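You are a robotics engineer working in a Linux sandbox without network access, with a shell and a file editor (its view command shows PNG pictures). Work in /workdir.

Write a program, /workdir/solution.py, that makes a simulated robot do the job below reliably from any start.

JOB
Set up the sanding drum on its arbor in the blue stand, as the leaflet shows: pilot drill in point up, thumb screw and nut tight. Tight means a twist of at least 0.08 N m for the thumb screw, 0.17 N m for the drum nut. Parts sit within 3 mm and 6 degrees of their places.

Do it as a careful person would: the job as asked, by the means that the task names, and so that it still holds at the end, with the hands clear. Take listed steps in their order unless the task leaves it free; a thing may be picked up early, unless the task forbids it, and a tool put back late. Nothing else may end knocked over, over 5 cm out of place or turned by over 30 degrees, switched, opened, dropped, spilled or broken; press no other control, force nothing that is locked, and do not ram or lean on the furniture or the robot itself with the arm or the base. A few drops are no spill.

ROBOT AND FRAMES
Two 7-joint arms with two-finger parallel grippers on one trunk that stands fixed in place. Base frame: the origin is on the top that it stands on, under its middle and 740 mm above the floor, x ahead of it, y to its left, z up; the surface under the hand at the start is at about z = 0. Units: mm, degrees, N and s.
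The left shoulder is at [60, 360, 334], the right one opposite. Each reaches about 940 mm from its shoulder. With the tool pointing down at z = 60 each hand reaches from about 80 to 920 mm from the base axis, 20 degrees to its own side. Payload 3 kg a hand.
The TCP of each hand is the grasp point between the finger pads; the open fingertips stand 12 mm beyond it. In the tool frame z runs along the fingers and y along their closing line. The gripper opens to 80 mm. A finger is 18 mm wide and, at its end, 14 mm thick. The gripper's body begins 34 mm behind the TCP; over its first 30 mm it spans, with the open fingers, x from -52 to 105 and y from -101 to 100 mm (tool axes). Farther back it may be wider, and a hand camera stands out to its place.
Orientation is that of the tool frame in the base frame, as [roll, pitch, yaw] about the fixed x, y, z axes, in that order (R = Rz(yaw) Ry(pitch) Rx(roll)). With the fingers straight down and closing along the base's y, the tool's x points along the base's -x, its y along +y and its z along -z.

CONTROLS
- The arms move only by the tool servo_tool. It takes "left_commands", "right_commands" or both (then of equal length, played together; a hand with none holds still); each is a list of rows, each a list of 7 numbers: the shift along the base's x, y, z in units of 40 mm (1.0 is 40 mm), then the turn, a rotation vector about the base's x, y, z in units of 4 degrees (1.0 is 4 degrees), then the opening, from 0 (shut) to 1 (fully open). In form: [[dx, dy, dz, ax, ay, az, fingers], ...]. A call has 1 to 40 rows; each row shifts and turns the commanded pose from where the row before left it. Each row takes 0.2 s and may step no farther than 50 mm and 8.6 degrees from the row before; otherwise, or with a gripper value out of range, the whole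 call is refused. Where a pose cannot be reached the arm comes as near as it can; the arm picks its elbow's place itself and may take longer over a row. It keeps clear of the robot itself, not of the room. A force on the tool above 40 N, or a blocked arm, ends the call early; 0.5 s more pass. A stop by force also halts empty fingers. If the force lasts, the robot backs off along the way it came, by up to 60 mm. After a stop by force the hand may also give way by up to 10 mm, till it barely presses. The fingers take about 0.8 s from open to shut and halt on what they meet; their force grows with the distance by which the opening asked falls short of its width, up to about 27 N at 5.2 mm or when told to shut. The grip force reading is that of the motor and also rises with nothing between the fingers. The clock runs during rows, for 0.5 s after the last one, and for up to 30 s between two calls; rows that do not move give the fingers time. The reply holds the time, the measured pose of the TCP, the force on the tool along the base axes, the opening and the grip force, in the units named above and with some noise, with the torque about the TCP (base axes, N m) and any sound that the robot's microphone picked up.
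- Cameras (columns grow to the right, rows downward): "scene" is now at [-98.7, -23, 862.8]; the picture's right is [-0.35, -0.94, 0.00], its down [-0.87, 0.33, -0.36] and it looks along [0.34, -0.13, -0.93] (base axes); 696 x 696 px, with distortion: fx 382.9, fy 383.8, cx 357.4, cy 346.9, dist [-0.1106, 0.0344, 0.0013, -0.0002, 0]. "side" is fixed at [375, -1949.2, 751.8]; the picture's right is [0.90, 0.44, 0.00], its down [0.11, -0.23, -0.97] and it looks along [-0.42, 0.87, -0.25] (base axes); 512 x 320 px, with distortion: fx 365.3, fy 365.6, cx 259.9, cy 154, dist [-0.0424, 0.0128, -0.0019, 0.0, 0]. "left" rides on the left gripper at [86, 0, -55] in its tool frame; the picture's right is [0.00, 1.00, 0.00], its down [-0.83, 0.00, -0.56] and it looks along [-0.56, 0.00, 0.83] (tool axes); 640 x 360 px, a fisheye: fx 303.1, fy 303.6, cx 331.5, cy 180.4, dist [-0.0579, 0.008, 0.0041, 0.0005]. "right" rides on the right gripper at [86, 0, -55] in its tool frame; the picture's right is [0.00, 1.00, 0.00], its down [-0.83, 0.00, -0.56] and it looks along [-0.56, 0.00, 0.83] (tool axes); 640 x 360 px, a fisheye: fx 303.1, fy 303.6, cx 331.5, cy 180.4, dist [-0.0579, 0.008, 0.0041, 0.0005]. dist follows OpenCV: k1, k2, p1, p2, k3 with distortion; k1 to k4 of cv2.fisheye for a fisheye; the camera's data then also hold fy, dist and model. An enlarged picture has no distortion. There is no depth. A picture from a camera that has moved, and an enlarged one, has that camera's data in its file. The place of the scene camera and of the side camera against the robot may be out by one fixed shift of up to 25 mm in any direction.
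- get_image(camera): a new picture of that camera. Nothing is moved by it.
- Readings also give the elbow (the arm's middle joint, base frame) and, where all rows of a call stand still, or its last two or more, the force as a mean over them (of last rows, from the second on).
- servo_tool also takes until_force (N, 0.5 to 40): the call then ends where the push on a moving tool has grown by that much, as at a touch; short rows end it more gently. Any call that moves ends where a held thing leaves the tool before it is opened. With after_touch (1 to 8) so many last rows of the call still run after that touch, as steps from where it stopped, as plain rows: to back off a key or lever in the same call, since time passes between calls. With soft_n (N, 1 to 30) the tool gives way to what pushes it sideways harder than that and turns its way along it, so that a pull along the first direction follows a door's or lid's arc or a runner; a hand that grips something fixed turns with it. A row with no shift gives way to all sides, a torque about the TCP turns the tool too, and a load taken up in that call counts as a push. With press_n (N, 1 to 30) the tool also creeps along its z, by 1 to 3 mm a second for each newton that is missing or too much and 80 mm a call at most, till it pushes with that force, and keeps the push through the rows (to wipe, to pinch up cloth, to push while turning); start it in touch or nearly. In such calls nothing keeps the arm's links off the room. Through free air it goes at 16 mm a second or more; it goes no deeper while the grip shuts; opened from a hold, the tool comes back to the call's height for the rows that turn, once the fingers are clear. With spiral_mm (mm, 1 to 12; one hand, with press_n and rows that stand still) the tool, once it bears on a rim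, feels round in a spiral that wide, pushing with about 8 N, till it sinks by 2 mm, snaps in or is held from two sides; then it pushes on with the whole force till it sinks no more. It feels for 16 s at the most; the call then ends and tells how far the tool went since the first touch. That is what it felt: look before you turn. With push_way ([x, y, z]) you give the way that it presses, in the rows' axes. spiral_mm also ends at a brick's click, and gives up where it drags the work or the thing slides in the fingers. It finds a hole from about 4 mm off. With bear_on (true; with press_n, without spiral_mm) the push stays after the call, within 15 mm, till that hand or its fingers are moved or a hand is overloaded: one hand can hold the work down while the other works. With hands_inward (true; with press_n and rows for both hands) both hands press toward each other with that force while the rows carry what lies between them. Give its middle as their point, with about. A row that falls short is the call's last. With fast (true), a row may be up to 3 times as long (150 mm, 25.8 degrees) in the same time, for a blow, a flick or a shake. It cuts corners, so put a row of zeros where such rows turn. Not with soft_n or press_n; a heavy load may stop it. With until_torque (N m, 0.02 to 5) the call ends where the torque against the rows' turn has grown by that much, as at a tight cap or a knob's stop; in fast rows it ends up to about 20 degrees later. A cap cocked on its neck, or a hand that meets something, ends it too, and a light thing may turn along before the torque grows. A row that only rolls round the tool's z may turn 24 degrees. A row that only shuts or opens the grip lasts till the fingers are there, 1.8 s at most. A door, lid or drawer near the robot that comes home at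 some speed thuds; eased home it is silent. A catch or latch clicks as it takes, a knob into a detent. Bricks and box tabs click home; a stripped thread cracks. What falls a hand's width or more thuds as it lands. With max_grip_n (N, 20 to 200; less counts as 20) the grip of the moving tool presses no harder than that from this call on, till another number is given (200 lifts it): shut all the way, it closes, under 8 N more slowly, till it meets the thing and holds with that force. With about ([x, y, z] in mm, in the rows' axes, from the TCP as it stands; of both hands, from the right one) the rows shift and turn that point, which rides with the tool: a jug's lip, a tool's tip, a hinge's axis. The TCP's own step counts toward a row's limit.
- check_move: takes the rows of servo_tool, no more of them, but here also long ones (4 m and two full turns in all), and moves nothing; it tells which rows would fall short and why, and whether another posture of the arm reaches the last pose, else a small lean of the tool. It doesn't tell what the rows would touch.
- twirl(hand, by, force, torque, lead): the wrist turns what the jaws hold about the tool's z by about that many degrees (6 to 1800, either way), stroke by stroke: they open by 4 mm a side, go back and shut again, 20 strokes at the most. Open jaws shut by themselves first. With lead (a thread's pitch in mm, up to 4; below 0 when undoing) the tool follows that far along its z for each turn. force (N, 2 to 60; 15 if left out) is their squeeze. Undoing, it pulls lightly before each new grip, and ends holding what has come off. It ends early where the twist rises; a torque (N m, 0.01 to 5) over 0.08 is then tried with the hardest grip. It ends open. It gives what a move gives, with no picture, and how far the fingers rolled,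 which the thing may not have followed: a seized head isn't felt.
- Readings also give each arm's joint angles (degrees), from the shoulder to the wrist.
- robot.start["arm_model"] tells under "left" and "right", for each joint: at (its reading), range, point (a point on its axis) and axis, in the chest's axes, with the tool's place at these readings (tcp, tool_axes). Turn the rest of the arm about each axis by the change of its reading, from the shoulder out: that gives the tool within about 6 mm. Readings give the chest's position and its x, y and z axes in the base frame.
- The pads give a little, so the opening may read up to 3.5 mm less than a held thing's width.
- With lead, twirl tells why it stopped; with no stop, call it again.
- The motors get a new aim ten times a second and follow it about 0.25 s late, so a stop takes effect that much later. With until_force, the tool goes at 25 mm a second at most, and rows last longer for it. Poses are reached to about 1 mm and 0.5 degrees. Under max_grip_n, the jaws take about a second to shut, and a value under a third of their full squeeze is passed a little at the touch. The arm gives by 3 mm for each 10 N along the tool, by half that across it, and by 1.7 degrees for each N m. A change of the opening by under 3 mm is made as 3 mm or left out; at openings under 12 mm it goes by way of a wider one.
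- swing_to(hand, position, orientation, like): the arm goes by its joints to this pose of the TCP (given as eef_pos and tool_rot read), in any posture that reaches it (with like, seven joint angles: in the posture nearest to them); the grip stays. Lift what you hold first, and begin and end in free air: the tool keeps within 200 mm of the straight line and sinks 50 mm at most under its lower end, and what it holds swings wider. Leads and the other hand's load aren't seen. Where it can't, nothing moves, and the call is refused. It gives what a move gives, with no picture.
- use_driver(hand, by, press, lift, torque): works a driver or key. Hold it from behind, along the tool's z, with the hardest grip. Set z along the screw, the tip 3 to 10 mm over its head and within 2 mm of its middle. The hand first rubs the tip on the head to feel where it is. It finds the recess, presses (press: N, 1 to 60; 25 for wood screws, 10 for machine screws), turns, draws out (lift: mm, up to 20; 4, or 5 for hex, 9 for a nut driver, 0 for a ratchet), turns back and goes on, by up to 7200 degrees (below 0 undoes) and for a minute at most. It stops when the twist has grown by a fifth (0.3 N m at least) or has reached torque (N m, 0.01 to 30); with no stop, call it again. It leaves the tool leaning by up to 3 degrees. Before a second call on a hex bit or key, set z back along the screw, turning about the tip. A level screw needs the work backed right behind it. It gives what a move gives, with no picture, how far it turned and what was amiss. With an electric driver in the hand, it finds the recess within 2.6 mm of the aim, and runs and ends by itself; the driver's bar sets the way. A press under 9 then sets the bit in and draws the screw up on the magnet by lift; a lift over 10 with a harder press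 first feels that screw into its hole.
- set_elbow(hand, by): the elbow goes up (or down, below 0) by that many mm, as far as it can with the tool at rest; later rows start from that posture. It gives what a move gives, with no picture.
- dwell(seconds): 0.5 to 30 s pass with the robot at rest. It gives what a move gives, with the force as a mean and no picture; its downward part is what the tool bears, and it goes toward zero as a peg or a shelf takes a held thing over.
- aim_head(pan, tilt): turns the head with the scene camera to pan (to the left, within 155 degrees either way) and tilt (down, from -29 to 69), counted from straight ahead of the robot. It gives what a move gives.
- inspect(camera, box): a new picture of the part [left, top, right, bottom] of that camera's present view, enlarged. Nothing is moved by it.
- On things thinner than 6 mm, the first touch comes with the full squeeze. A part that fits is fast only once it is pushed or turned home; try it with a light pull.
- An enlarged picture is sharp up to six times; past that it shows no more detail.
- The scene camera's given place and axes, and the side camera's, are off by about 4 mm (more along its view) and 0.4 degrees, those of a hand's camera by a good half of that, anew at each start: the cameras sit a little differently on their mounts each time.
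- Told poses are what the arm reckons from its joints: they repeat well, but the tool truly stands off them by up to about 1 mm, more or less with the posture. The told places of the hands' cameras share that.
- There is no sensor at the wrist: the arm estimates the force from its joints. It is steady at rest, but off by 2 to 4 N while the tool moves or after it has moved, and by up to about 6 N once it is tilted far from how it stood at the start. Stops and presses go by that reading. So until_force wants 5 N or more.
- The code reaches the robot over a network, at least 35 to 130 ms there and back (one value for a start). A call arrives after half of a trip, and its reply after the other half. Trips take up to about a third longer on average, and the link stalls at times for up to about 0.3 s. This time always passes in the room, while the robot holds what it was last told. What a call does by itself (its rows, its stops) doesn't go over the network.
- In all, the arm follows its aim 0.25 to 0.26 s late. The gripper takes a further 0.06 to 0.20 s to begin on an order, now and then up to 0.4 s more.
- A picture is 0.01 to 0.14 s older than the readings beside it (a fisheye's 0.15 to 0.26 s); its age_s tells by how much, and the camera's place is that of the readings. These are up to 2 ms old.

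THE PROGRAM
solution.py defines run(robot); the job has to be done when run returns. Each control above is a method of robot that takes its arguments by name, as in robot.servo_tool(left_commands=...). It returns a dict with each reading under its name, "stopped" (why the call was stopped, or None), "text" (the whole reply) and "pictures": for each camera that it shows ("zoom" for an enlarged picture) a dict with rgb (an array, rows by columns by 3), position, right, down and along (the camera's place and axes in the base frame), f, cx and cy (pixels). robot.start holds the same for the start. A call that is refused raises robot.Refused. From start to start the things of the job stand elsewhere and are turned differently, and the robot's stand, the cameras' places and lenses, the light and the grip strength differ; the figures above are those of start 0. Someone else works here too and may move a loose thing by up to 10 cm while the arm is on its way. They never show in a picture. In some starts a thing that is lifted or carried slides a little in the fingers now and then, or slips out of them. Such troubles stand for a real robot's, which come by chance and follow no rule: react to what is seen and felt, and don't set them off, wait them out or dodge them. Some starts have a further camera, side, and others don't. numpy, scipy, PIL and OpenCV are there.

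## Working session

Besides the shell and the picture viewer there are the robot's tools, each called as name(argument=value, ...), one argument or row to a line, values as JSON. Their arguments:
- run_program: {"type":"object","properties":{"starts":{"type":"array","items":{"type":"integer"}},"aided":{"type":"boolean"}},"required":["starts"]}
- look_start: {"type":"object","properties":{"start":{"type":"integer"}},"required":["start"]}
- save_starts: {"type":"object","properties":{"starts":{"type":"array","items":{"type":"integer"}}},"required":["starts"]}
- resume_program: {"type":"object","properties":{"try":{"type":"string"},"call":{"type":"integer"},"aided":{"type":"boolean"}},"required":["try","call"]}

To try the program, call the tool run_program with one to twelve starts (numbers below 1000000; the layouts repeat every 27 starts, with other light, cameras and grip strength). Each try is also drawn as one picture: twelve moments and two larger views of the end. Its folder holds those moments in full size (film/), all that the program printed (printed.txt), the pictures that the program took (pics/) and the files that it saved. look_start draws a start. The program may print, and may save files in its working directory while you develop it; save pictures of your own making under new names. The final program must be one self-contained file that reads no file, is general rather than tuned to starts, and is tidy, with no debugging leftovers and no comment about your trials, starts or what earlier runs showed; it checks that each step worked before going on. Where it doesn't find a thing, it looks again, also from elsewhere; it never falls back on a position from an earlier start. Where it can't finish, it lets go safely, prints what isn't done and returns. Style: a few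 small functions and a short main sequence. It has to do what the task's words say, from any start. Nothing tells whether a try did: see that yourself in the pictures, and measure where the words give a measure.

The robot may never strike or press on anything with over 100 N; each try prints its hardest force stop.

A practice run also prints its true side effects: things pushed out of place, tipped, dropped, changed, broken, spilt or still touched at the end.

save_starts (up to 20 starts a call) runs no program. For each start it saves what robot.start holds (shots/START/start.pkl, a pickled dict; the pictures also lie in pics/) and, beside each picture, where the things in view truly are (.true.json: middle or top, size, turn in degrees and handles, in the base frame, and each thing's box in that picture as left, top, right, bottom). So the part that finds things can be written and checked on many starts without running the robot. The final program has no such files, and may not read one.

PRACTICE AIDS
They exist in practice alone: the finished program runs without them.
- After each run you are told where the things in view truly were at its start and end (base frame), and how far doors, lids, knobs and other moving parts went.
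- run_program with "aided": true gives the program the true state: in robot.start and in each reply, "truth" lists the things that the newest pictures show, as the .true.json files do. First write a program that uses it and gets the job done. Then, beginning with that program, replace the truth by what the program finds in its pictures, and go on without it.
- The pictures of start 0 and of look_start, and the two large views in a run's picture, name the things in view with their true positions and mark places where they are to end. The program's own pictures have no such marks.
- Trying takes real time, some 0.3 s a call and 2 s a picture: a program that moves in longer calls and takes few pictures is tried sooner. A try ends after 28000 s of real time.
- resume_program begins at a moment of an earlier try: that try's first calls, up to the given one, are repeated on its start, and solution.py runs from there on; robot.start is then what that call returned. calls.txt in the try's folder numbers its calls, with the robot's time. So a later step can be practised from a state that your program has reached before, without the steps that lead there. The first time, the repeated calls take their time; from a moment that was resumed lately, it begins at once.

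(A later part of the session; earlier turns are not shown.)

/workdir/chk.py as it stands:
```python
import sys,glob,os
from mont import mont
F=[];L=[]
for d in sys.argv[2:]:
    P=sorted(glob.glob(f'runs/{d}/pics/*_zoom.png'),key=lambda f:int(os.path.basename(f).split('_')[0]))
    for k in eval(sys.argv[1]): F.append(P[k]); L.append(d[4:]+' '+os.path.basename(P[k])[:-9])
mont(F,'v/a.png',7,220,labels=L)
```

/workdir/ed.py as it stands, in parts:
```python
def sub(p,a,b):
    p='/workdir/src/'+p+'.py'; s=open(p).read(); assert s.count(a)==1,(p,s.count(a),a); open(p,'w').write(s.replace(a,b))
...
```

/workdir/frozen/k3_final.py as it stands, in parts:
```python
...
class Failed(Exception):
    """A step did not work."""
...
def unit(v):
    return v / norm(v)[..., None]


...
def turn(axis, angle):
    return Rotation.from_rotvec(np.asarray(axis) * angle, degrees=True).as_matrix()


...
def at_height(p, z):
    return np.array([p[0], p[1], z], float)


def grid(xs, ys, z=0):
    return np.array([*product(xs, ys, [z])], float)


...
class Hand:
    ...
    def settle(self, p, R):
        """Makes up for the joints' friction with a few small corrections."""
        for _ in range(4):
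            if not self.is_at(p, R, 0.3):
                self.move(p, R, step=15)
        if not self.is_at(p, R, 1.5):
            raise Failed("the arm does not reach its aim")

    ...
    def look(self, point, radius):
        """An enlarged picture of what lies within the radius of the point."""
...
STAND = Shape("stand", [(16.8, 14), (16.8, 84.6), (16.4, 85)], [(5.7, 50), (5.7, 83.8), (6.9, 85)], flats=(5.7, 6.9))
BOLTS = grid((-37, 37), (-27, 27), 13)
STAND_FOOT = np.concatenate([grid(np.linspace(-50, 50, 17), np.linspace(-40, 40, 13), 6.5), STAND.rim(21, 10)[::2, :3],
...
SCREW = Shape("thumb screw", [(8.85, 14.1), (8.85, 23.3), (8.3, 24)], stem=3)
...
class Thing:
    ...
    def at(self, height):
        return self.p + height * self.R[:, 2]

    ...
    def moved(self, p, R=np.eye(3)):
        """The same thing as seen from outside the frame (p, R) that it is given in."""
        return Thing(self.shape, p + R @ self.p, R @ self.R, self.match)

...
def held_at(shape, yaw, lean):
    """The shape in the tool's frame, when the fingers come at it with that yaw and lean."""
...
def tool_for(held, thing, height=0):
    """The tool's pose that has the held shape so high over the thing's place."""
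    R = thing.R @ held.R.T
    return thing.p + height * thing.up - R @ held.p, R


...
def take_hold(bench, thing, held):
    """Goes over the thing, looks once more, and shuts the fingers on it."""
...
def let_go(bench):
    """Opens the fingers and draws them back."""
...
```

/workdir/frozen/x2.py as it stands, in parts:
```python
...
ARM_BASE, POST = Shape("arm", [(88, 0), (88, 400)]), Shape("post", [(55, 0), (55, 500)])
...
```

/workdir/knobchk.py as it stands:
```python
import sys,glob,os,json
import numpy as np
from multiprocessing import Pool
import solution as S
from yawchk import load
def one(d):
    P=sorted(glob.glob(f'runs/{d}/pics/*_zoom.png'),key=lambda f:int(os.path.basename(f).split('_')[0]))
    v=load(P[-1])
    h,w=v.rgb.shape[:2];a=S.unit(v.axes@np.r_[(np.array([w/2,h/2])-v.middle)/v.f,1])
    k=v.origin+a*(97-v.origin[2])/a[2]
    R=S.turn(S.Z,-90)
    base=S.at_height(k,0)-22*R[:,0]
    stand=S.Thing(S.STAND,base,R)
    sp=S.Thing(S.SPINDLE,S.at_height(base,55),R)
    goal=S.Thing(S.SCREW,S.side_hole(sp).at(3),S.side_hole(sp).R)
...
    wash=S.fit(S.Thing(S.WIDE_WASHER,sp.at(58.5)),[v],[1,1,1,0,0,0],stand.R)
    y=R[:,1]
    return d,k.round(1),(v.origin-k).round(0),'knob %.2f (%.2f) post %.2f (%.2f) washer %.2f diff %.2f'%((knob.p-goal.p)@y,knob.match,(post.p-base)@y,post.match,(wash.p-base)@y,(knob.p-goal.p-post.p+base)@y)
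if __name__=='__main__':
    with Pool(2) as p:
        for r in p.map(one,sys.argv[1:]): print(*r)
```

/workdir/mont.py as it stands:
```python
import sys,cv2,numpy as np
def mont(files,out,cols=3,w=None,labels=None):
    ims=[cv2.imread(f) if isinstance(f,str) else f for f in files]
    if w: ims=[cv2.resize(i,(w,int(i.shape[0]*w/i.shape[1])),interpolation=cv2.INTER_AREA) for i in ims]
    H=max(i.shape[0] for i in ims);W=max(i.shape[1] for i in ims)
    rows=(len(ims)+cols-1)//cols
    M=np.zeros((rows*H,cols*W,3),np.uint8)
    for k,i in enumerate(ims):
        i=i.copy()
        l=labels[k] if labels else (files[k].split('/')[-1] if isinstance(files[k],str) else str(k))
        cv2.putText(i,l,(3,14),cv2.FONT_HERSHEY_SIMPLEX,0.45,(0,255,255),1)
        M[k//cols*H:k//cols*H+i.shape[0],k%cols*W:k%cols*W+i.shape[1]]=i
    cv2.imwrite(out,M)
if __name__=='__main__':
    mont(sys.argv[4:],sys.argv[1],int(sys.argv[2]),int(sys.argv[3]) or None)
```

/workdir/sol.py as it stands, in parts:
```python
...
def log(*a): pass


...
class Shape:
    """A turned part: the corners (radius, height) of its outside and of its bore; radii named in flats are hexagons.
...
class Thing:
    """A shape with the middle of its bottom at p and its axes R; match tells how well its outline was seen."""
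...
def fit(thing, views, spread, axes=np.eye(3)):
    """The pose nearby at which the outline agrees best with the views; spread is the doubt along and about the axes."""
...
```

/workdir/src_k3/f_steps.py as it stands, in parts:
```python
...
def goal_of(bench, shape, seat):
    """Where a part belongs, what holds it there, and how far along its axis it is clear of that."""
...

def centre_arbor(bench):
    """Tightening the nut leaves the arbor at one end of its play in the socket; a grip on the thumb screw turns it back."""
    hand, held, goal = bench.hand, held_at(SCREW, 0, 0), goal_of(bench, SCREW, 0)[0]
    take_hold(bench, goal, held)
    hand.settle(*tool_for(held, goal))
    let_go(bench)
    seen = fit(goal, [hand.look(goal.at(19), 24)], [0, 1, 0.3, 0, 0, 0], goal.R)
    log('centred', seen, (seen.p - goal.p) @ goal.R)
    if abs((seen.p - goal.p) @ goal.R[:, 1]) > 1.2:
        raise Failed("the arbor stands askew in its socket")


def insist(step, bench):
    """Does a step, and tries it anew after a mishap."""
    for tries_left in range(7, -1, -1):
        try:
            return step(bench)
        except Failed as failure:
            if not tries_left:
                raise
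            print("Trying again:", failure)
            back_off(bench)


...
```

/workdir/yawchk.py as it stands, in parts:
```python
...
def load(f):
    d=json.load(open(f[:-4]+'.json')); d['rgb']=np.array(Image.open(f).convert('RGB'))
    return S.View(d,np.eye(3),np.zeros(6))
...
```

```bash
cd /workdir && python3 - <<'EOF'
import re
s=open('knobchk.py').read()
s=s.replace("knob=S.fit(goal,[v],[0,1,0.3,0,0,0],goal.R)","knob=S.fit(goal,[v],[0.7,1,0.7,0,0,0],goal.R)")
s=s.replace("post=S.fit(stand,[v],[0,1,0,0,0,0],stand.R)","post=S.fit(S.Thing(S.Shape('post',[(16.8,30),(16.8,84.6)]),base,R),[v],[1,1,0,0,0,0],stand.R)")
s=s.replace("[0.5,1,0.5,0,0,0],stand.R","[1,1,1,0,0,0],stand.R")
open('knobchk.py','w').write(s)
EOF
time OMP_NUM_THREADS=1 python3 knobchk.py 060_start12{2,3,4,5,6,7,8} 059_start11{3,5,6,7} 059_start120 058_start{75,85,92,109,110,111,114}; python3 chk.py "[-1]"  060_start12{2,3,4,5,6,7,8} 059_start11{3,5,6,7} 059_start120 058_start{75,85,92,109,110,111,114}
```

```text
060_start122 [ 302.5 -108.4   97. ] [  -3. -115.   86.] knob -0.22 (0.66) post 0.80 (0.46) washer 0.70 diff -1.03
060_start123 [ 353.6 -155.4   97. ] [  -0. -116.   86.] knob 2.05 (0.51) post 2.47 (0.31) washer 2.81 diff -0.42
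060_start124 [ 355.1 -107.6   97. ] [   5. -117.   86.] knob 1.33 (0.68) post 1.08 (0.36) washer 1.36 diff 0.25
060_start125 [ 355.2 -158.9   97. ] [  -0. -115.   86.] knob 0.13 (0.67) post 0.29 (0.38) washer 0.24 diff -0.16
060_start126 [ 355.8 -158.2   97. ] [  -3. -116.   85.] knob 0.01 (0.66) post 0.49 (0.40) washer 0.94 diff -0.47
060_start127 [ 352.7 -157.8   97. ] [  -2. -116.   85.] knob 0.94 (0.58) post 3.25 (0.38) washer 3.65 diff -2.31
060_start128 [ 303.2 -106.9   97. ] [  -1. -117.   86.] knob 0.90 (0.65) post 1.75 (0.38) washer 1.66 diff -0.86
059_start113 [ 354.3 -156.9   97. ] [  -1. -115.   86.] knob -2.09 (0.61) post -1.55 (0.43) washer -1.33 diff -0.55
059_start115 [ 256.4 -206.9   97. ] [   3. -117.   87.] knob -1.22 (0.38) post -1.94 (0.40) washer -2.60 diff 0.71
059_start116 [ 354.7 -107.2   97. ] [   0. -116.   86.] knob -1.90 (0.52) post -1.37 (0.45) washer -1.32 diff -0.53
059_start117 [ 303.8 -106.5   97. ] [  -2. -116.   85.] knob -2.05 (0.67) post -1.98 (0.35) washer -1.51 diff -0.06
059_start120 [ 305.7 -105.2   97. ] [   3. -119.   87.] knob 0.86 (0.36) post 1.07 (0.24) washer 1.53 diff -0.22
058_start75 [ 304.7 -105.4   97. ] [   1. -117.   88.] knob 0.20 (0.33) post 0.42 (0.20) washer 0.76 diff -0.22
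058_start85 [ 303.1 -108.2   97. ] [  -0. -115.   84.] knob 0.79 (0.55) post 1.66 (0.38) washer 1.21 diff -0.87
058_start92 [ 305.6 -404.9   97. ] [   2. -117.   86.] knob -0.76 (0.53) post -0.31 (0.45) washer -1.51 diff -0.45
058_start109 [ 304.3 -108.5   97. ] [  -1. -117.   85.] knob 1.61 (0.59) post 2.19 (0.43) washer 2.50 diff -0.58
058_start110 [ 355.5 -158.1   97. ] [   3. -116.   85.] knob 0.35 (0.62) post 0.14 (0.44) washer 0.32 diff 0.21
058_start111 [ 355.5 -356.1   97. ] [  -1. -117.   86.] knob 0.90 (0.75) post 1.13 (0.51) washer 1.37 diff -0.23
058_start114 [ 354.2 -356.8   97. ] [  -4. -116.   86.] knob -1.03 (0.47) post -1.03 (0.28) washer -1.15 diff 0.00
real	0m4.126s
user	0m7.114s
sys	0m0.256s
```

View /workdir/v/a.png

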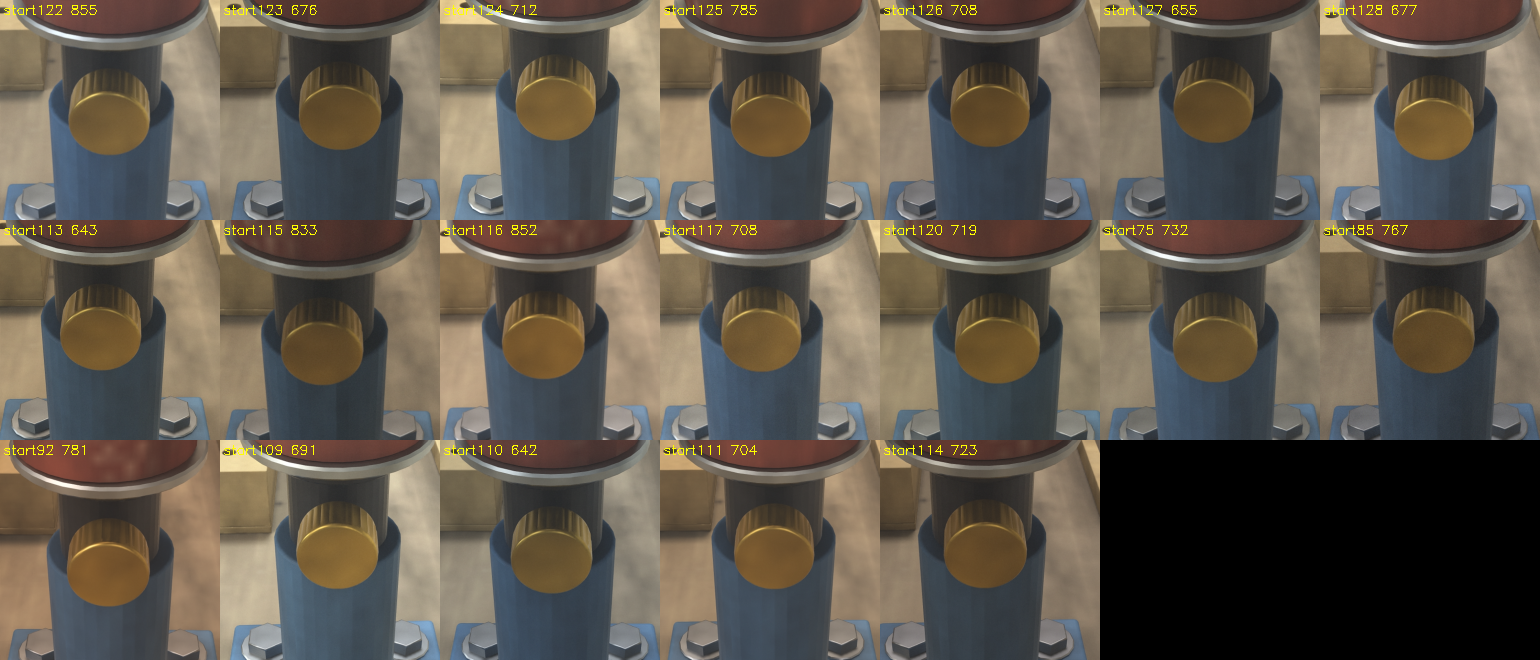

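```bash
cd /workdir && cat > /tmp/e.py <<'EOF'
from ed import *
s=open('/workdir/src/f_steps.py').read()
a=s.index('def centre_arbor(bench):'); b=s.index('def insist(')
new='''def knob_offset(bench, screw):
    """How far the thumb screw's knob stands to the side of the stand's post, both measured in one picture."""
    views = [bench.hand.look(screw.at(19), 24)]
    knob = fit(screw, views, [0.7, 1, 0.7, 0, 0, 0], screw.R)
    post = fit(Thing(POST, bench.stand.p, bench.stand.R), views, [1, 1, 0, 0, 0, 0], bench.stand.R)
    log('centred', knob, post, (knob.p - post.p) @ screw.R[:, 1])
    return (knob.p - post.p) @ screw.R[:, 1]


def centre_arbor(bench):
    """Tightening the nut leaves the arbor at one end of its play in the socket; a grip on the thumb screw turns it back."""
    held, screw, shift = held_at(SCREW, 0, 0), goal_of(bench, SCREW, 0)[0], 0
    for allowed in (0.7, 0.9, 1.2, 1.5):
        take_hold(bench, screw, held)
        bench.hand.settle(*tool_for(held, screw.moved(shift * screw.R[:, 1])))
        let_go(bench)
        offset = knob_offset(bench, screw)
        if abs(offset) < allowed:
            return
        shift = np.clip(shift - 0.8 * offset, -2.5, 2.5)
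    raise Failed("the arbor stands askew in its socket")


'''
open('/workdir/src/f_steps.py','w').write(s[:a]+new+s[b:])
sub('b_shapes','BOLTS = grid(','POST = Shape("post", [(16.8, 30), (16.8, 84.6)])\nBOLTS = grid(')
EOF
PYTHONPATH=$PYTHONPATH:/workdir python3 /tmp/e.py && python3 build.py && python3 lint.py; diff frozen/k3_final.py solution.py; grep -n "^def camera_mount" -A22 solution.py; grep -n "^def held_at" -A12 solution.py
cat > /tmp/t.py <<'EOF'
import sys,glob,os,types
sys.path.insert(0,'/workdir')
import numpy as np, solution as S
from yawchk import load
for d in ['060_start127','060_start122','060_start125','059_start115','058_start75']:
    P=sorted(glob.glob(f'/workdir/runs/{d}/pics/*_zoom.png'),key=lambda f:int(os.path.basename(f).split('_')[0]))
    v=load(P[-1]);h,w=v.rgb.shape[:2];a=S.unit(v.axes@np.r_[(np.array([w/2,h/2])-v.middle)/v.f,1])
    k=v.origin+a*(97-v.origin[2])/a[2];R=S.turn(S.Z,-90);base=S.at_height(k,0)-22*R[:,0]
    aims=[]
    hand=types.SimpleNamespace(look=lambda *a:v,settle=lambda p,R:aims.append((p.round(2),R[:,1].round(2))))
    b=types.SimpleNamespace(hand=hand,stand=S.Thing(S.STAND,base,R),mounted=[S.Thing(S.ARBOR,S.at_height(base,55),R)])
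    S.take_hold=lambda *a:None;S.let_go=lambda *a:None
    try: S.centre_arbor(b);r='ok'
    except S.Failed as e: r=e
    print(d,round(S.knob_offset(b,S.goal_of(b,S.SCREW,0)[0]),2),r,[tuple(x[0]) for x in aims],aims[0][1], 'picture right', v.axes[:,0].round(2))
EOF
python3 /tmp/t.py
```

```text
1652 lines
undefined set() longest 140
266a267
> POST = Shape("post", [(16.8, 30), (16.8, 84.6)])
1595a1597,1604
> def knob_offset(bench, screw):
>     """How far the thumb screw's knob stands to the side of the stand's post, both measured in one picture."""
>     views = [bench.hand.look(screw.at(19), 24)]
>     knob = fit(screw, views, [0.7, 1, 0.7, 0, 0, 0], screw.R)
>     post = fit(Thing(POST, bench.stand.p, bench.stand.R), views, [1, 1, 0, 0, 0, 0], bench.stand.R)
>     return (knob.p - post.p) @ screw.R[:, 1]
> 
> 
1598,1604c1607,1616
<     hand, held, goal = bench.hand, held_at(SCREW, 0, 0), goal_of(bench, SCREW, 0)[0]
<     take_hold(bench, goal, held)
<     hand.settle(*tool_for(held, goal))
<     let_go(bench)
<     seen = fit(goal, [hand.look(goal.at(19), 24)], [0, 1, 0.3, 0, 0, 0], goal.R)
<     if abs((seen.p - goal.p) @ goal.R[:, 1]) > 1.2:
<         raise Failed("the arbor stands askew in its socket")
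---
>     held, screw, shift = held_at(SCREW, 0, 0), goal_of(bench, SCREW, 0)[0], 0
>     for allowed in (0.7, 0.9, 1.2, 1.5):
>         take_hold(bench, screw, held)
>         bench.hand.settle(*tool_for(held, screw.moved(shift * screw.R[:, 1])))
>         let_go(bench)
>         offset = knob_offset(bench, screw)
>         if abs(offset) < allowed:
>             return
>         shift = np.clip(shift - 0.8 * offset, -2.5, 2.5)
>     raise Failed("the arbor stands askew in its socket")
447:def camera_mount(views, stands):
448-    """The camera's error on its mount and the stand's place that explain where each view shows the stand."""
449-    rows = [np.diag([0.3, 0.3, 0.3, 3, 3, 3, 0, 0, 0])]
450-    values = [np.zeros(9)]
451-    for view, stand in zip(views, stands):
452-        top = stand.at(STAND.height)
453-        sight = unit(top - view.origin)
454-        weight = (np.eye(3) - 0.99 * np.outer(sight, sight)) / 0.15
455-        swing = np.radians(np.cross(view.tool.T, top - view.origin).T)
456-        rows.append(weight @ np.c_[-view.tool, -swing, np.diag([1, 1, 0])])
457-        values.append(weight @ (top - STAND.height * Z))
458-    solution = np.linalg.lstsq(np.concatenate(rows), np.concatenate(values), rcond=None)[0]
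459-    return solution[:6], solution[6:]
460-
461-
462-# ---------------------------------------------------------------- finding things on the bench
463-
464-BENCH = np.stack(np.meshgrid(np.arange(-60.0, 800), np.arange(-800.0, 400), indexing="ij"), -1)
465-
466-# For each shape: the circles (radius, height) that show from above, a circle on its face, and that face's least and
467-# greatest brightness, redness and yellowness against the bench.
468-STEEL, DARK = ([-0.6, -0.2, -0.25], [1, -0.02, -0.02]), ([-1.2, -0.2, -0.28], [-0.05, -0.02, -0.04])
469-BRASS = [-0.5, -0.15, 0.1], [1, 0.25, 0.9]
942:def held_at(shape, yaw, lean):
943-    """The shape in the tool's frame, when the fingers come at it with that yaw and lean."""
944-    R = down(yaw, lean)
945-    pad = PAD @ R.T
946-    lift = HOLDS[shape][1] - pad[:, 2].min()
947-    touching = pad[pad[:, 2] + lift < shape.height]
948-    return Thing(shape, np.zeros(3)).within(at_height(-touching.mean(0), lift), R)
949-
950-
951-def held_level(thing, yaw, lean):
952-    """A thing that lies aslant in the tool's frame, when the fingers stay level and reach down to its lower side."""
953-    drop = thing.shape.radius * abs(thing.R[:, 2] @ down(yaw)[:, 1])
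954-    return thing.within(*tool_for(held_at(thing.shape, yaw, lean), Thing(thing.shape, thing.p - drop * Z)))
060_start127 -2.31 the arbor stands askew in its socket [(np.float64(352.7), np.float64(-165.43), np.float64(97.0)), (np.float64(354.55), np.float64(-165.43), np.float64(97.0)), (np.float64(355.2), np.float64(-165.43), np.float64(97.0)), (np.float64(355.2), np.float64(-165.43), np.float64(97.0))] [1. 0. 0.] picture right [ 1.   -0.02  0.  ]
060_start122 -1.03 ok [(np.float64(302.51), np.float64(-116.0), np.float64(97.0)), (np.float64(303.34), np.float64(-116.0), np.float64(97.0)), (np.float64(304.16), np.float64(-116.0), np.float64(97.0))] [1. 0. 0.] picture right [ 1.   -0.02 -0.  ]
060_start125 -0.16 ok [(np.float64(355.21), np.float64(-166.48), np.float64(97.0))] [1. 0. 0.] picture right [ 1.  0. -0.]
059_start115 0.71 ok [(np.float64(256.36), np.float64(-214.49), np.float64(97.0)), (np.float64(255.78), np.float64(-214.49), np.float64(97.0))] [1. 0. 0.] picture right [1.   0.01 0.  ]
058_start75 -0.22 ok [(np.float64(304.69), np.float64(-113.02), np.float64(97.0))] [1. 0. 0.] picture right [ 1.   -0.03  0.  ]
python3.13: No module named pyflakes
```

```bash
cd /workdir && cp solution.py frozen/k4_final.py && rm -rf src_k4 && cp -r src src_k4
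```

```text
(no output)
```

run_program(
  starts=[130,131,132,133,134],
)

```text
start 130: the program ran to its end; ended at 1148 s after 599 calls; force stops 1, the hardest at 40 N; side effects: none; picture: runs/061_start130/film.png
truly, at the start (base frame, mm): sanding arbor middle [270.0, -61.0, 63.0], turned 128.0 degrees; pilot drill middle [255.0, 110.0, 59.0], turned 90.0 degrees; wide washer middle [386.0, 100.0, 14.0], turned 98.0 degrees; rubber ring middle [134.0, 0.0, 6.0], turned 58.0 degrees; rubber ring middle [230.0, -242.0, 6.0], turned -179.0 degrees; rubber ring middle [395.0, -9.0, 6.0], turned 125.0 degrees; sanding sleeve middle [307.0, -176.0, 18.0], turned 128.0 degrees; brass washer middle [313.0, 243.0, 2.0], turned 63.0 degrees; thumb screw middle [255.0, 60.0, 34.0], turned 90.0 degrees; drum nut middle [382.0, -150.0, 6.0], turned 30.0 degrees; leaflet middle [584.0, -43.0, 133.0], turned -93.0 degrees
truly, at the end (base frame, mm): sanding arbor middle [305.0, -85.0, 110.0], turned -91.0 degrees; pilot drill middle [305.0, -85.0, 144.0], turned 54.0 degrees; wide washer middle [305.0, -85.0, 115.0], turned 104.0 degrees; rubber ring middle [305.0, -84.0, 147.0], turned 65.0 degrees; rubber ring middle [306.0, -85.0, 135.0], turned -177.0 degrees; rubber ring middle [306.0, -85.0, 123.0], turned 127.0 degrees; sanding sleeve middle [306.0, -84.0, 135.0], turned 122.0 degrees; brass washer middle [305.0, -85.0, 154.0], turned 24.0 degrees; thumb screw middle [305.0, -100.0, 97.0], turned -1.0 degrees; drum nut middle [305.0, -85.0, 161.0], turned -27.0 degrees; pin link middle [215.0, 810.0, 29.0], turned -90.0 degrees; bush link middle [305.0, 810.0, 17.0], turned -90.0 degrees; chain roller middle [200.0, 607.0,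 13.0], turned 90.0 degrees
The sanding drum is set up.

start 131: the program ran to its end; ended at 1270 s after 634 calls; force stops 1, the hardest at 40 N; side effects: none; picture: runs/061_start131/film.png
truly, at the start (base frame, mm): sanding arbor middle [140.0, 34.0, 55.0], turned -4.0 degrees; wide washer middle [391.0, 81.0, 2.0], turned 91.0 degrees; rubber ring middle [227.0, -130.0, 6.0], turned 122.0 degrees; rubber ring middle [217.0, -196.0, 6.0], turned 89.0 degrees; rubber ring middle [250.0, -323.0, 6.0], turned -167.0 degrees; sanding sleeve middle [369.0, -430.0, 18.0], turned -84.0 degrees; brass washer middle [274.0, 187.0, 2.0], turned -52.0 degrees; thumb screw middle [305.0, 10.0, 34.0], turned 90.0 degrees; drum nut middle [357.0, -251.0, 6.0], turned -115.0 degrees; leaflet middle [626.0, -43.0, 133.0], turned -85.0 degrees
truly, at the end (base frame, mm): sanding arbor middle [355.0, -135.0, 110.0], turned -91.0 degrees; pilot drill middle [355.0, -135.0, 144.0], turned 109.0 degrees; wide washer middle [356.0, -135.0, 116.0], turned 81.0 degrees; rubber ring middle [356.0, -135.0, 147.0], turned 80.0 degrees; sanding sleeve middle [355.0, -135.0, 135.0], turned -85.0 degrees; brass washer middle [356.0, -135.0, 154.0], turned -59.0 degrees; thumb screw middle [355.0, -151.0, 97.0], turned -1.0 degrees; drum nut middle [355.0, -135.0, 161.0], turned -98.0 degrees; pin link middle [265.0, 760.0, 29.0], turned -90.0 degrees; chain roller middle [250.0, 621.0, 13.0], turned 90.0 degrees
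Trying again: the wide washer has moved
The sanding drum is set up.

start 132: the program ran to its end; ended at 1417 s after 727 calls; force stops 1, the hardest at 40 N; side effects: none; picture: runs/061_start132/film.png
truly, at the start (base frame, mm): sanding arbor middle [252.0, -175.0, 55.0], turned 159.0 degrees; pilot drill middle [255.0, 110.0, 59.0], turned 90.0 degrees; wide washer middle [487.0, 111.0, 2.0], turned 98.0 degrees; rubber ring middle [258.0, -276.0, 6.0], turned 92.0 degrees; rubber ring middle [193.0, -79.0, 6.0], turned -50.0 degrees; rubber ring middle [411.0, -10.0, 6.0], turned 68.0 degrees; sanding sleeve middle [424.0, -79.0, 18.0], turned 178.0 degrees; brass washer middle [317.0, 232.0, 2.0], turned -172.0 degrees; thumb screw middle [255.0, 60.0, 34.0], turned 90.0 degrees; drum nut middle [335.0, 113.0, 6.0], turned 129.0 degrees; leaflet middle [564.0, -143.0, 133.0], turned -91.0 degrees; spur plate middle [392.0, 340.0, 14.0], turned -90.0 degrees; inner plate middle [305.0, 340.0, 14.0], turned -90.0 degrees
truly, at the end (base frame, mm): sanding arbor middle [305.0, -85.0, 110.0], turned -91.0 degrees; wide washer middle [305.0, -85.0, 115.0], turned 104.0 degrees; rubber ring middle [305.0, -85.0, 135.0], turned 57.0 degrees; sanding sleeve middle [305.0, -85.0, 135.0], turned 153.0 degrees; brass washer middle [305.0, -86.0, 154.0], turned 169.0 degrees; thumb screw middle [305.0, -101.0, 97.0], turned 5.0 degrees; drum nut middle [305.0, -85.0, 161.0], turned 86.0 degrees; pin link middle [215.0, 810.0, 29.0], turned -90.0 degrees; leaflet middle [564.0, -143.0, 133.0], turned -91.0 degrees; chain roller middle [200.0, 671.0, 13.0], turned 90.0 degrees; bush link middle [305.0, 810.0, 17.0], turned -90.0 degrees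; chain roller middle [200.0, 607.0, 13.0], turned 90.0 degrees
Trying again: the wide washer is not between the fingers
The sanding drum is set up.

start 133: the program ran to its end; ended at 1385 s after 678 calls; force stops 4, the hardest at 40 N; side effects: none; picture: runs/061_start133/film.png
truly, at the start (base frame, mm): sanding arbor middle [212.0, -46.0, 55.0], turned 147.0 degrees; pilot drill middle [255.0, 110.0, 59.0], turned 90.0 degrees; wide washer middle [457.0, 119.0, 2.0], turned 57.0 degrees; rubber ring middle [118.0, -31.0, 6.0], turned 5.0 degrees; rubber ring middle [364.0, -335.0, 6.0], turned 15.0 degrees; rubber ring middle [404.0, -109.0, 6.0], turned 36.0 degrees; sanding sleeve middle [205.0, -287.0, 18.0], turned -13.0 degrees; brass washer middle [309.0, -272.0, 2.0], turned -122.0 degrees; thumb screw middle [255.0, 60.0, 34.0], turned 90.0 degrees; drum nut middle [280.0, -210.0, 6.0], turned -134.0 degrees; leaflet middle [580.0, -145.0, 133.0], turned -86.0 degrees
truly, at the end (base frame, mm): sanding arbor middle [305.0, -85.0, 110.0], turned -91.0 degrees; pilot drill middle [305.0, -85.0, 144.0], turned -171.0 degrees; wide washer middle [305.0, -85.0, 116.0], turned 64.0 degrees; rubber ring middle [305.0, -85.0, 147.0], turned 9.0 degrees; rubber ring middle [305.0, -85.0, 123.0], turned 27.0 degrees; rubber ring middle [305.0, -85.0, 135.0], turned 38.0 degrees; sanding sleeve middle [305.0, -86.0, 135.0], turned -16.0 degrees; brass washer middle [305.0, -85.0, 154.0], turned -108.0 degrees; thumb screw middle [305.0, -101.0, 97.0], turned 179.0 degrees; drum nut middle [305.0, -85.0, 161.0], turned -131.0 degrees; pin link middle [215.0, 810.0, 29.0], turned -90.0 degrees; leaflet middle [580.0, -145.0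, 133.0], turned -86.0 degrees; bush link middle [305.0, 810.0, 17.0], turned -90.0 degrees
Trying again: the wide washer is not between the fingers
The sanding drum is set up.

start 134: the program ran to its end; ended at 1149 s after 608 calls; force stops 0; side effects: none; picture: runs/061_start134/film.png
truly, at the start (base frame, mm): sanding arbor middle [266.0, -79.0, 55.0], turned -71.0 degrees; pilot drill middle [305.0, 60.0, 59.0], turned 90.0 degrees; wide washer middle [373.0, 106.0, 2.0], turned 78.0 degrees; rubber ring middle [499.0, -120.0, 6.0], turned 126.0 degrees; rubber ring middle [386.0, -280.0, 6.0], turned 28.0 degrees; rubber ring middle [495.0, -314.0, 6.0], turned 119.0 degrees; sanding sleeve middle [386.0, -37.0, 18.0], turned -79.0 degrees; brass washer middle [396.0, 201.0, 2.0], turned 90.0 degrees; thumb screw middle [305.0, 10.0, 34.0], turned 90.0 degrees; drum nut middle [300.0, -398.0, 6.0], turned -63.0 degrees; spur plate middle [442.0, 290.0, 14.0], turned -90.0 degrees; leaflet middle [645.0, -131.0, 133.0], turned -90.0 degrees; inner plate middle [355.0, 290.0, 14.0], turned -90.0 degrees; lock collar middle [465.0, 417.0, 6.0], turned 90.0 degrees; leaflet middle [639.0, 525.0, 133.0], turned -90.0 degrees; inner plate middle [280.0, 290.0, 14.0], turned -90.0 degrees
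truly, at the end (base frame, mm): sanding arbor middle [355.0, -135.0, 110.0], turned -90.0 degrees; pilot drill middle [355.0, -135.0, 144.0], turned -14.0 degrees; wide washer middle [355.0, -135.0, 115.0], turned -143.0 degrees; rubber ring middle [355.0, -135.0, 123.0], turned 125.0 degrees; rubber ring middle [355.0, -135.0, 135.0], turned 25.0 degrees; rubber ring middle [355.0, -135.0, 147.0], turned 119.0 degrees; sanding sleeve middle [355.0, -135.0, 135.0], turned -84.0 degrees; brass washer middle [355.0, -134.0, 154.0], turned 87.0 degrees; thumb screw middle [355.0, -151.0, 97.0], turned 0.0 degrees; drum nut middle [355.0, -135.0, 161.0], turned -72.0 degrees; pin link middle [265.0, 760.0, 29.0], turned -90.0 degrees
Trying again: the arm does not reach its aim
The sanding drum is set up.
```

```bash
cd /workdir && python3 chk.py "[-7,-6,-5,-4,-3,-2,-1]" 061_start13{0,1,2,3,4} && OMP_NUM_THREADS=1 python3 knobchk.py 061_start13{0,1,2,3,4}; for s in 0 1 2 3 4; do tail -22 runs/061_start13$s/calls.txt | awk '{printf "%s ", substr($4,1,1)}'; echo; done
```

```text
061_start130 [ 303.5 -107.4   97. ] [  -2. -116.   86.] knob 0.94 (0.69) post 1.61 (0.43) washer 1.68 diff -0.66
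061_start131 [ 356.  -157.6   97. ] [  -4. -117.   87.] knob -0.35 (0.47) post 0.45 (0.42) washer 0.52 diff -0.79
061_start132 [ 304.3 -107.5   97. ] [  -3. -115.   88.] knob 0.28 (0.49) post 0.10 (0.27) washer 0.75 diff 0.18
061_start133 [ 304.7 -105.5   97. ] [   1. -116.   86.] knob 0.98 (0.59) post 0.95 (0.36) washer 1.25 diff 0.03
061_start134 [ 355.2 -155.8   97. ] [   1. -116.   86.] knob 0.84 (0.44) post 1.21 (0.41) washer 0.78 diff -0.37
s i s s s s i s s s s s s i s s s s s s i s 
i s i s s s s i s s s s s s i s s s s s i s 
s s i s i s s s s i s s s i s s s s s s i s 
s i s s s s i s s s s s s i s s s s s s i s 
s i s s s s i s s s s s s i s s s s s s i s 
```

View /workdir/v/a.png

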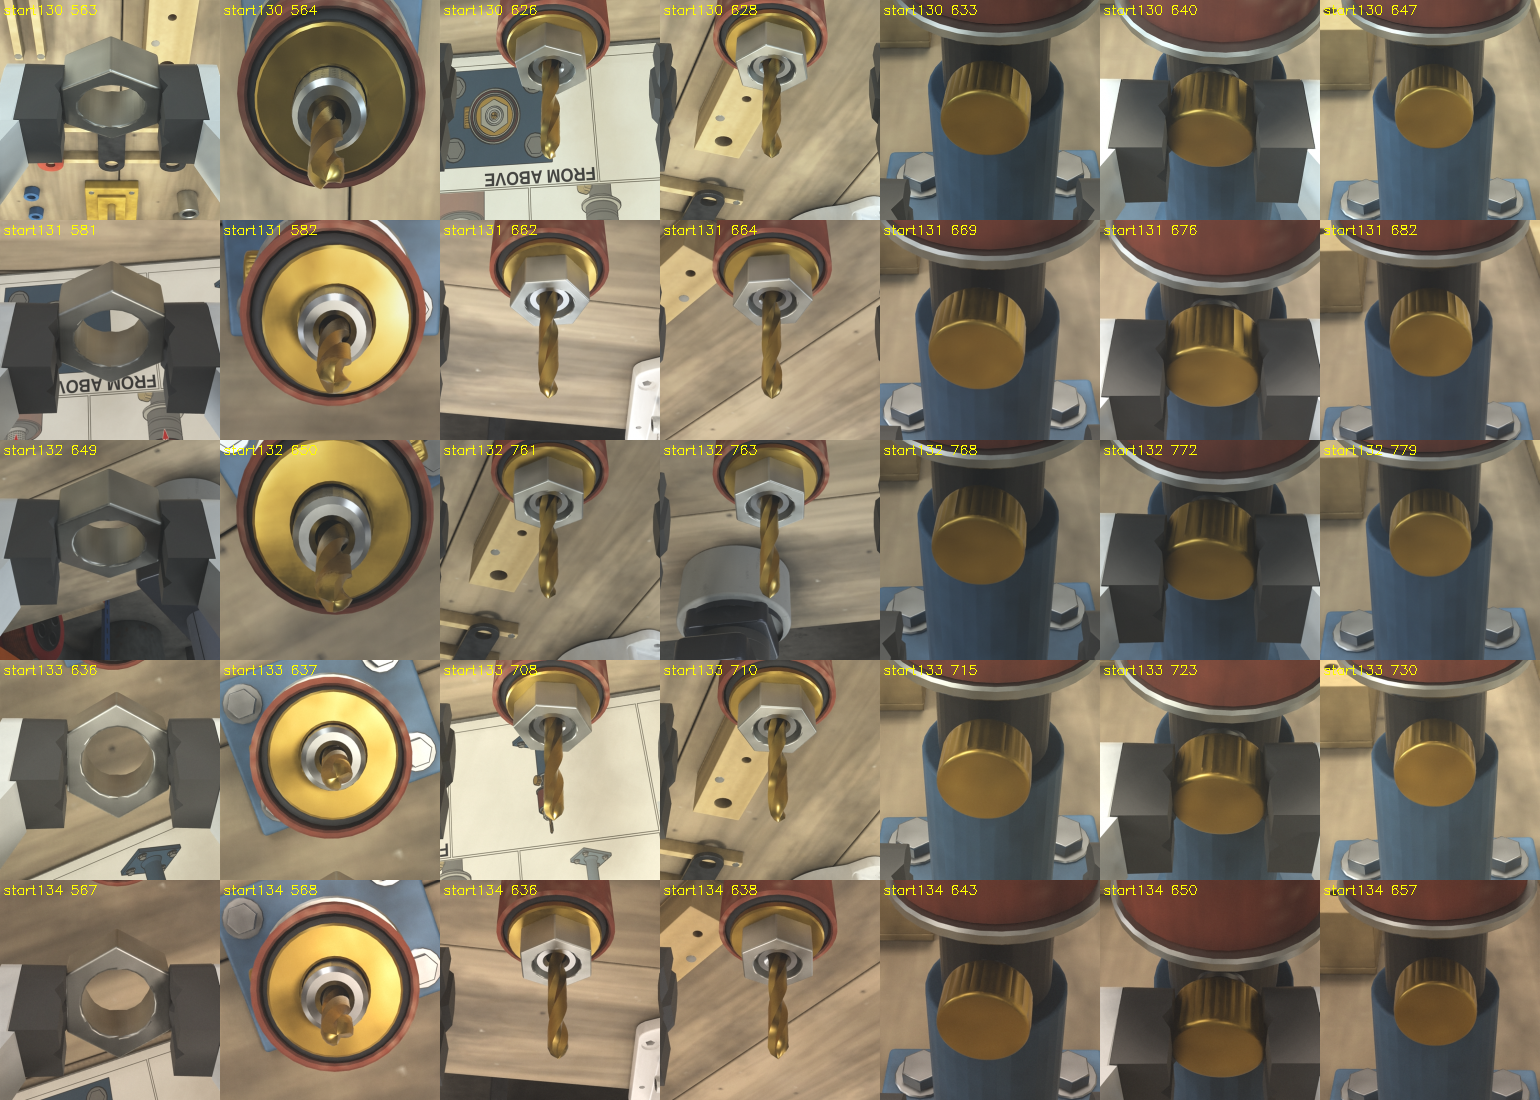

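View /workdir/runs/061_start132/film.png

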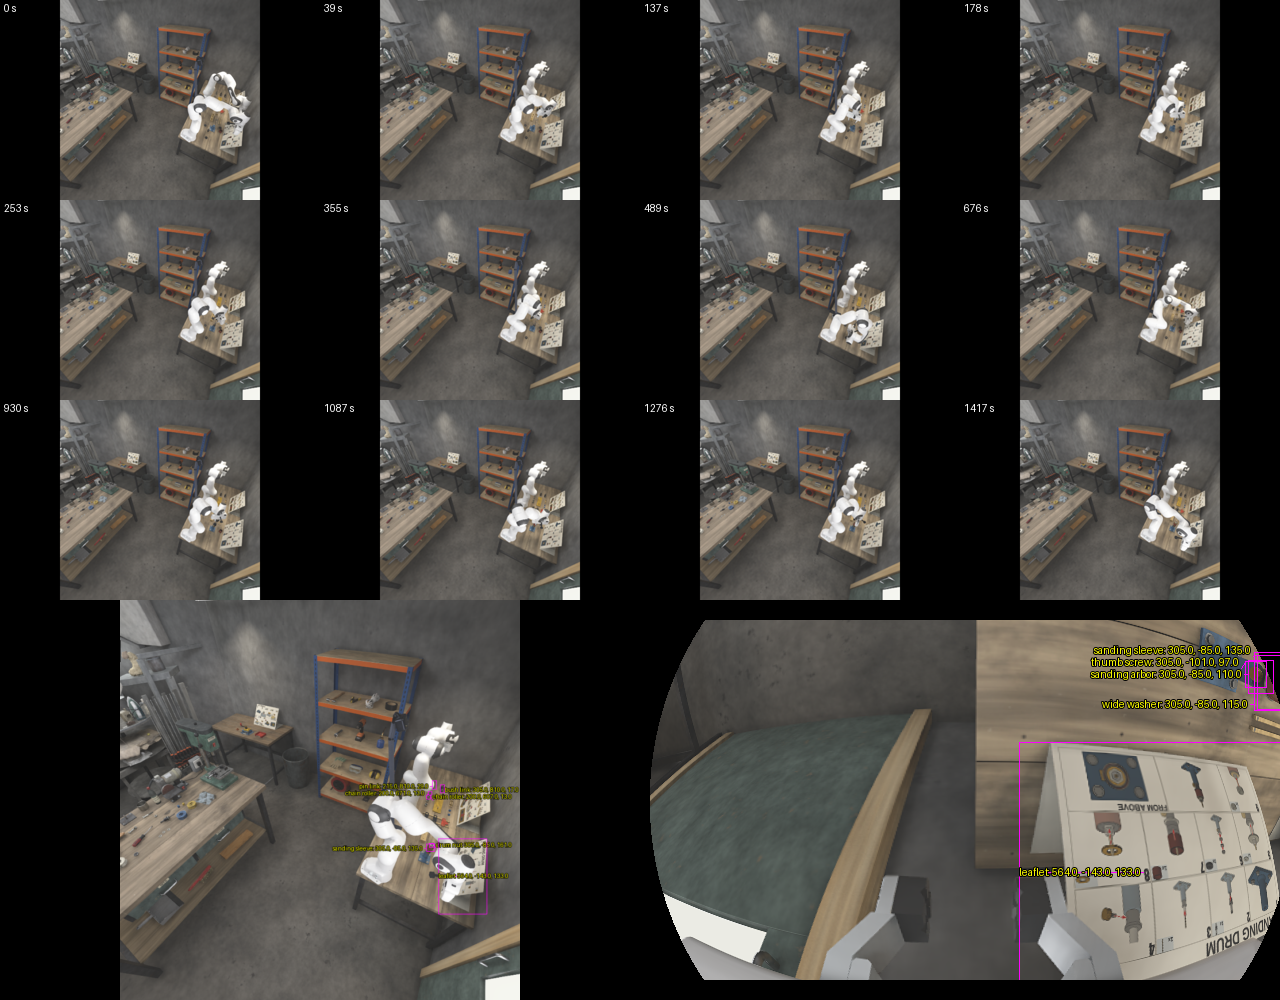

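```bash
cd /workdir && cmp solution.py runs/061_start134/solution.py && echo "same as the file that ran"; python3 -m py_compile solution.py && echo compiles; grep -nE "log\(|open\(|pickle|truth|imwrite|\.save|TODO|start [0-9]|trial|debug" solution.py; grep -n "^import\|^from\|print(" solution.py; wc -l solution.py; for d in runs/060_start12[4-8] runs/061_start13*; do echo "$d: $(tr '\n' '|' < $d/printed.txt)"; done
```

```text
same as the file that ran
compiles
489:    r, g, b = np.moveaxis(np.log(rgb.astype(np.float32) + 4), -1, 0)
2:import warnings
3:from contextlib import suppress
4:from copy import copy
5:from dataclasses import dataclass, field
6:from itertools import cycle, product
8:import cv2
9:import numpy as np
10:from scipy.ndimage import gaussian_filter1d, maximum_filter, minimum_filter
11:from scipy.spatial import cKDTree
12:from scipy.spatial.transform import Rotation
1591:            print("Trying again:", failure)
1627:            print("Trying again:", failure)
1647:        print("The sanding drum is set up.")
1650:        print(f"Stopped: {failure}. Not done:", ", ".join(shape.name for shape in PARTS[len(bench.mounted):]) or "centring the arbor")
1652 solution.py
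runs/060_start124: Trying again: stopped in row 5 (right hand): the held thing left the tool; the commanded pose is now the measured one|The sanding drum is set up.|
runs/060_start125: Trying again: stopped in row 4 (right hand): the held thing left the tool; the commanded pose is now the measured one|Trying again: stopped in row 5 (right hand): the held thing left the tool; the commanded pose is now the measured one|The sanding drum is set up.|
runs/060_start126: Trying again: the wide washer has moved|The sanding drum is set up.|
runs/060_start127: Trying again: the rubber ring does not go into its place|The sanding drum is set up.|
runs/060_start128: The sanding drum is set up.|
runs/061_start130: The sanding drum is set up.|
runs/061_start131: Trying again: the wide washer has moved|The sanding drum is set up.|
runs/061_start132: Trying again: the wide washer is not between the fingers|The sanding drum is set up.|
runs/061_start133: Trying again: the wide washer is not between the fingers|The sanding drum is set up.|
runs/061_start134: Trying again: the arm does not reach its aim|The sanding drum is set up.|
```

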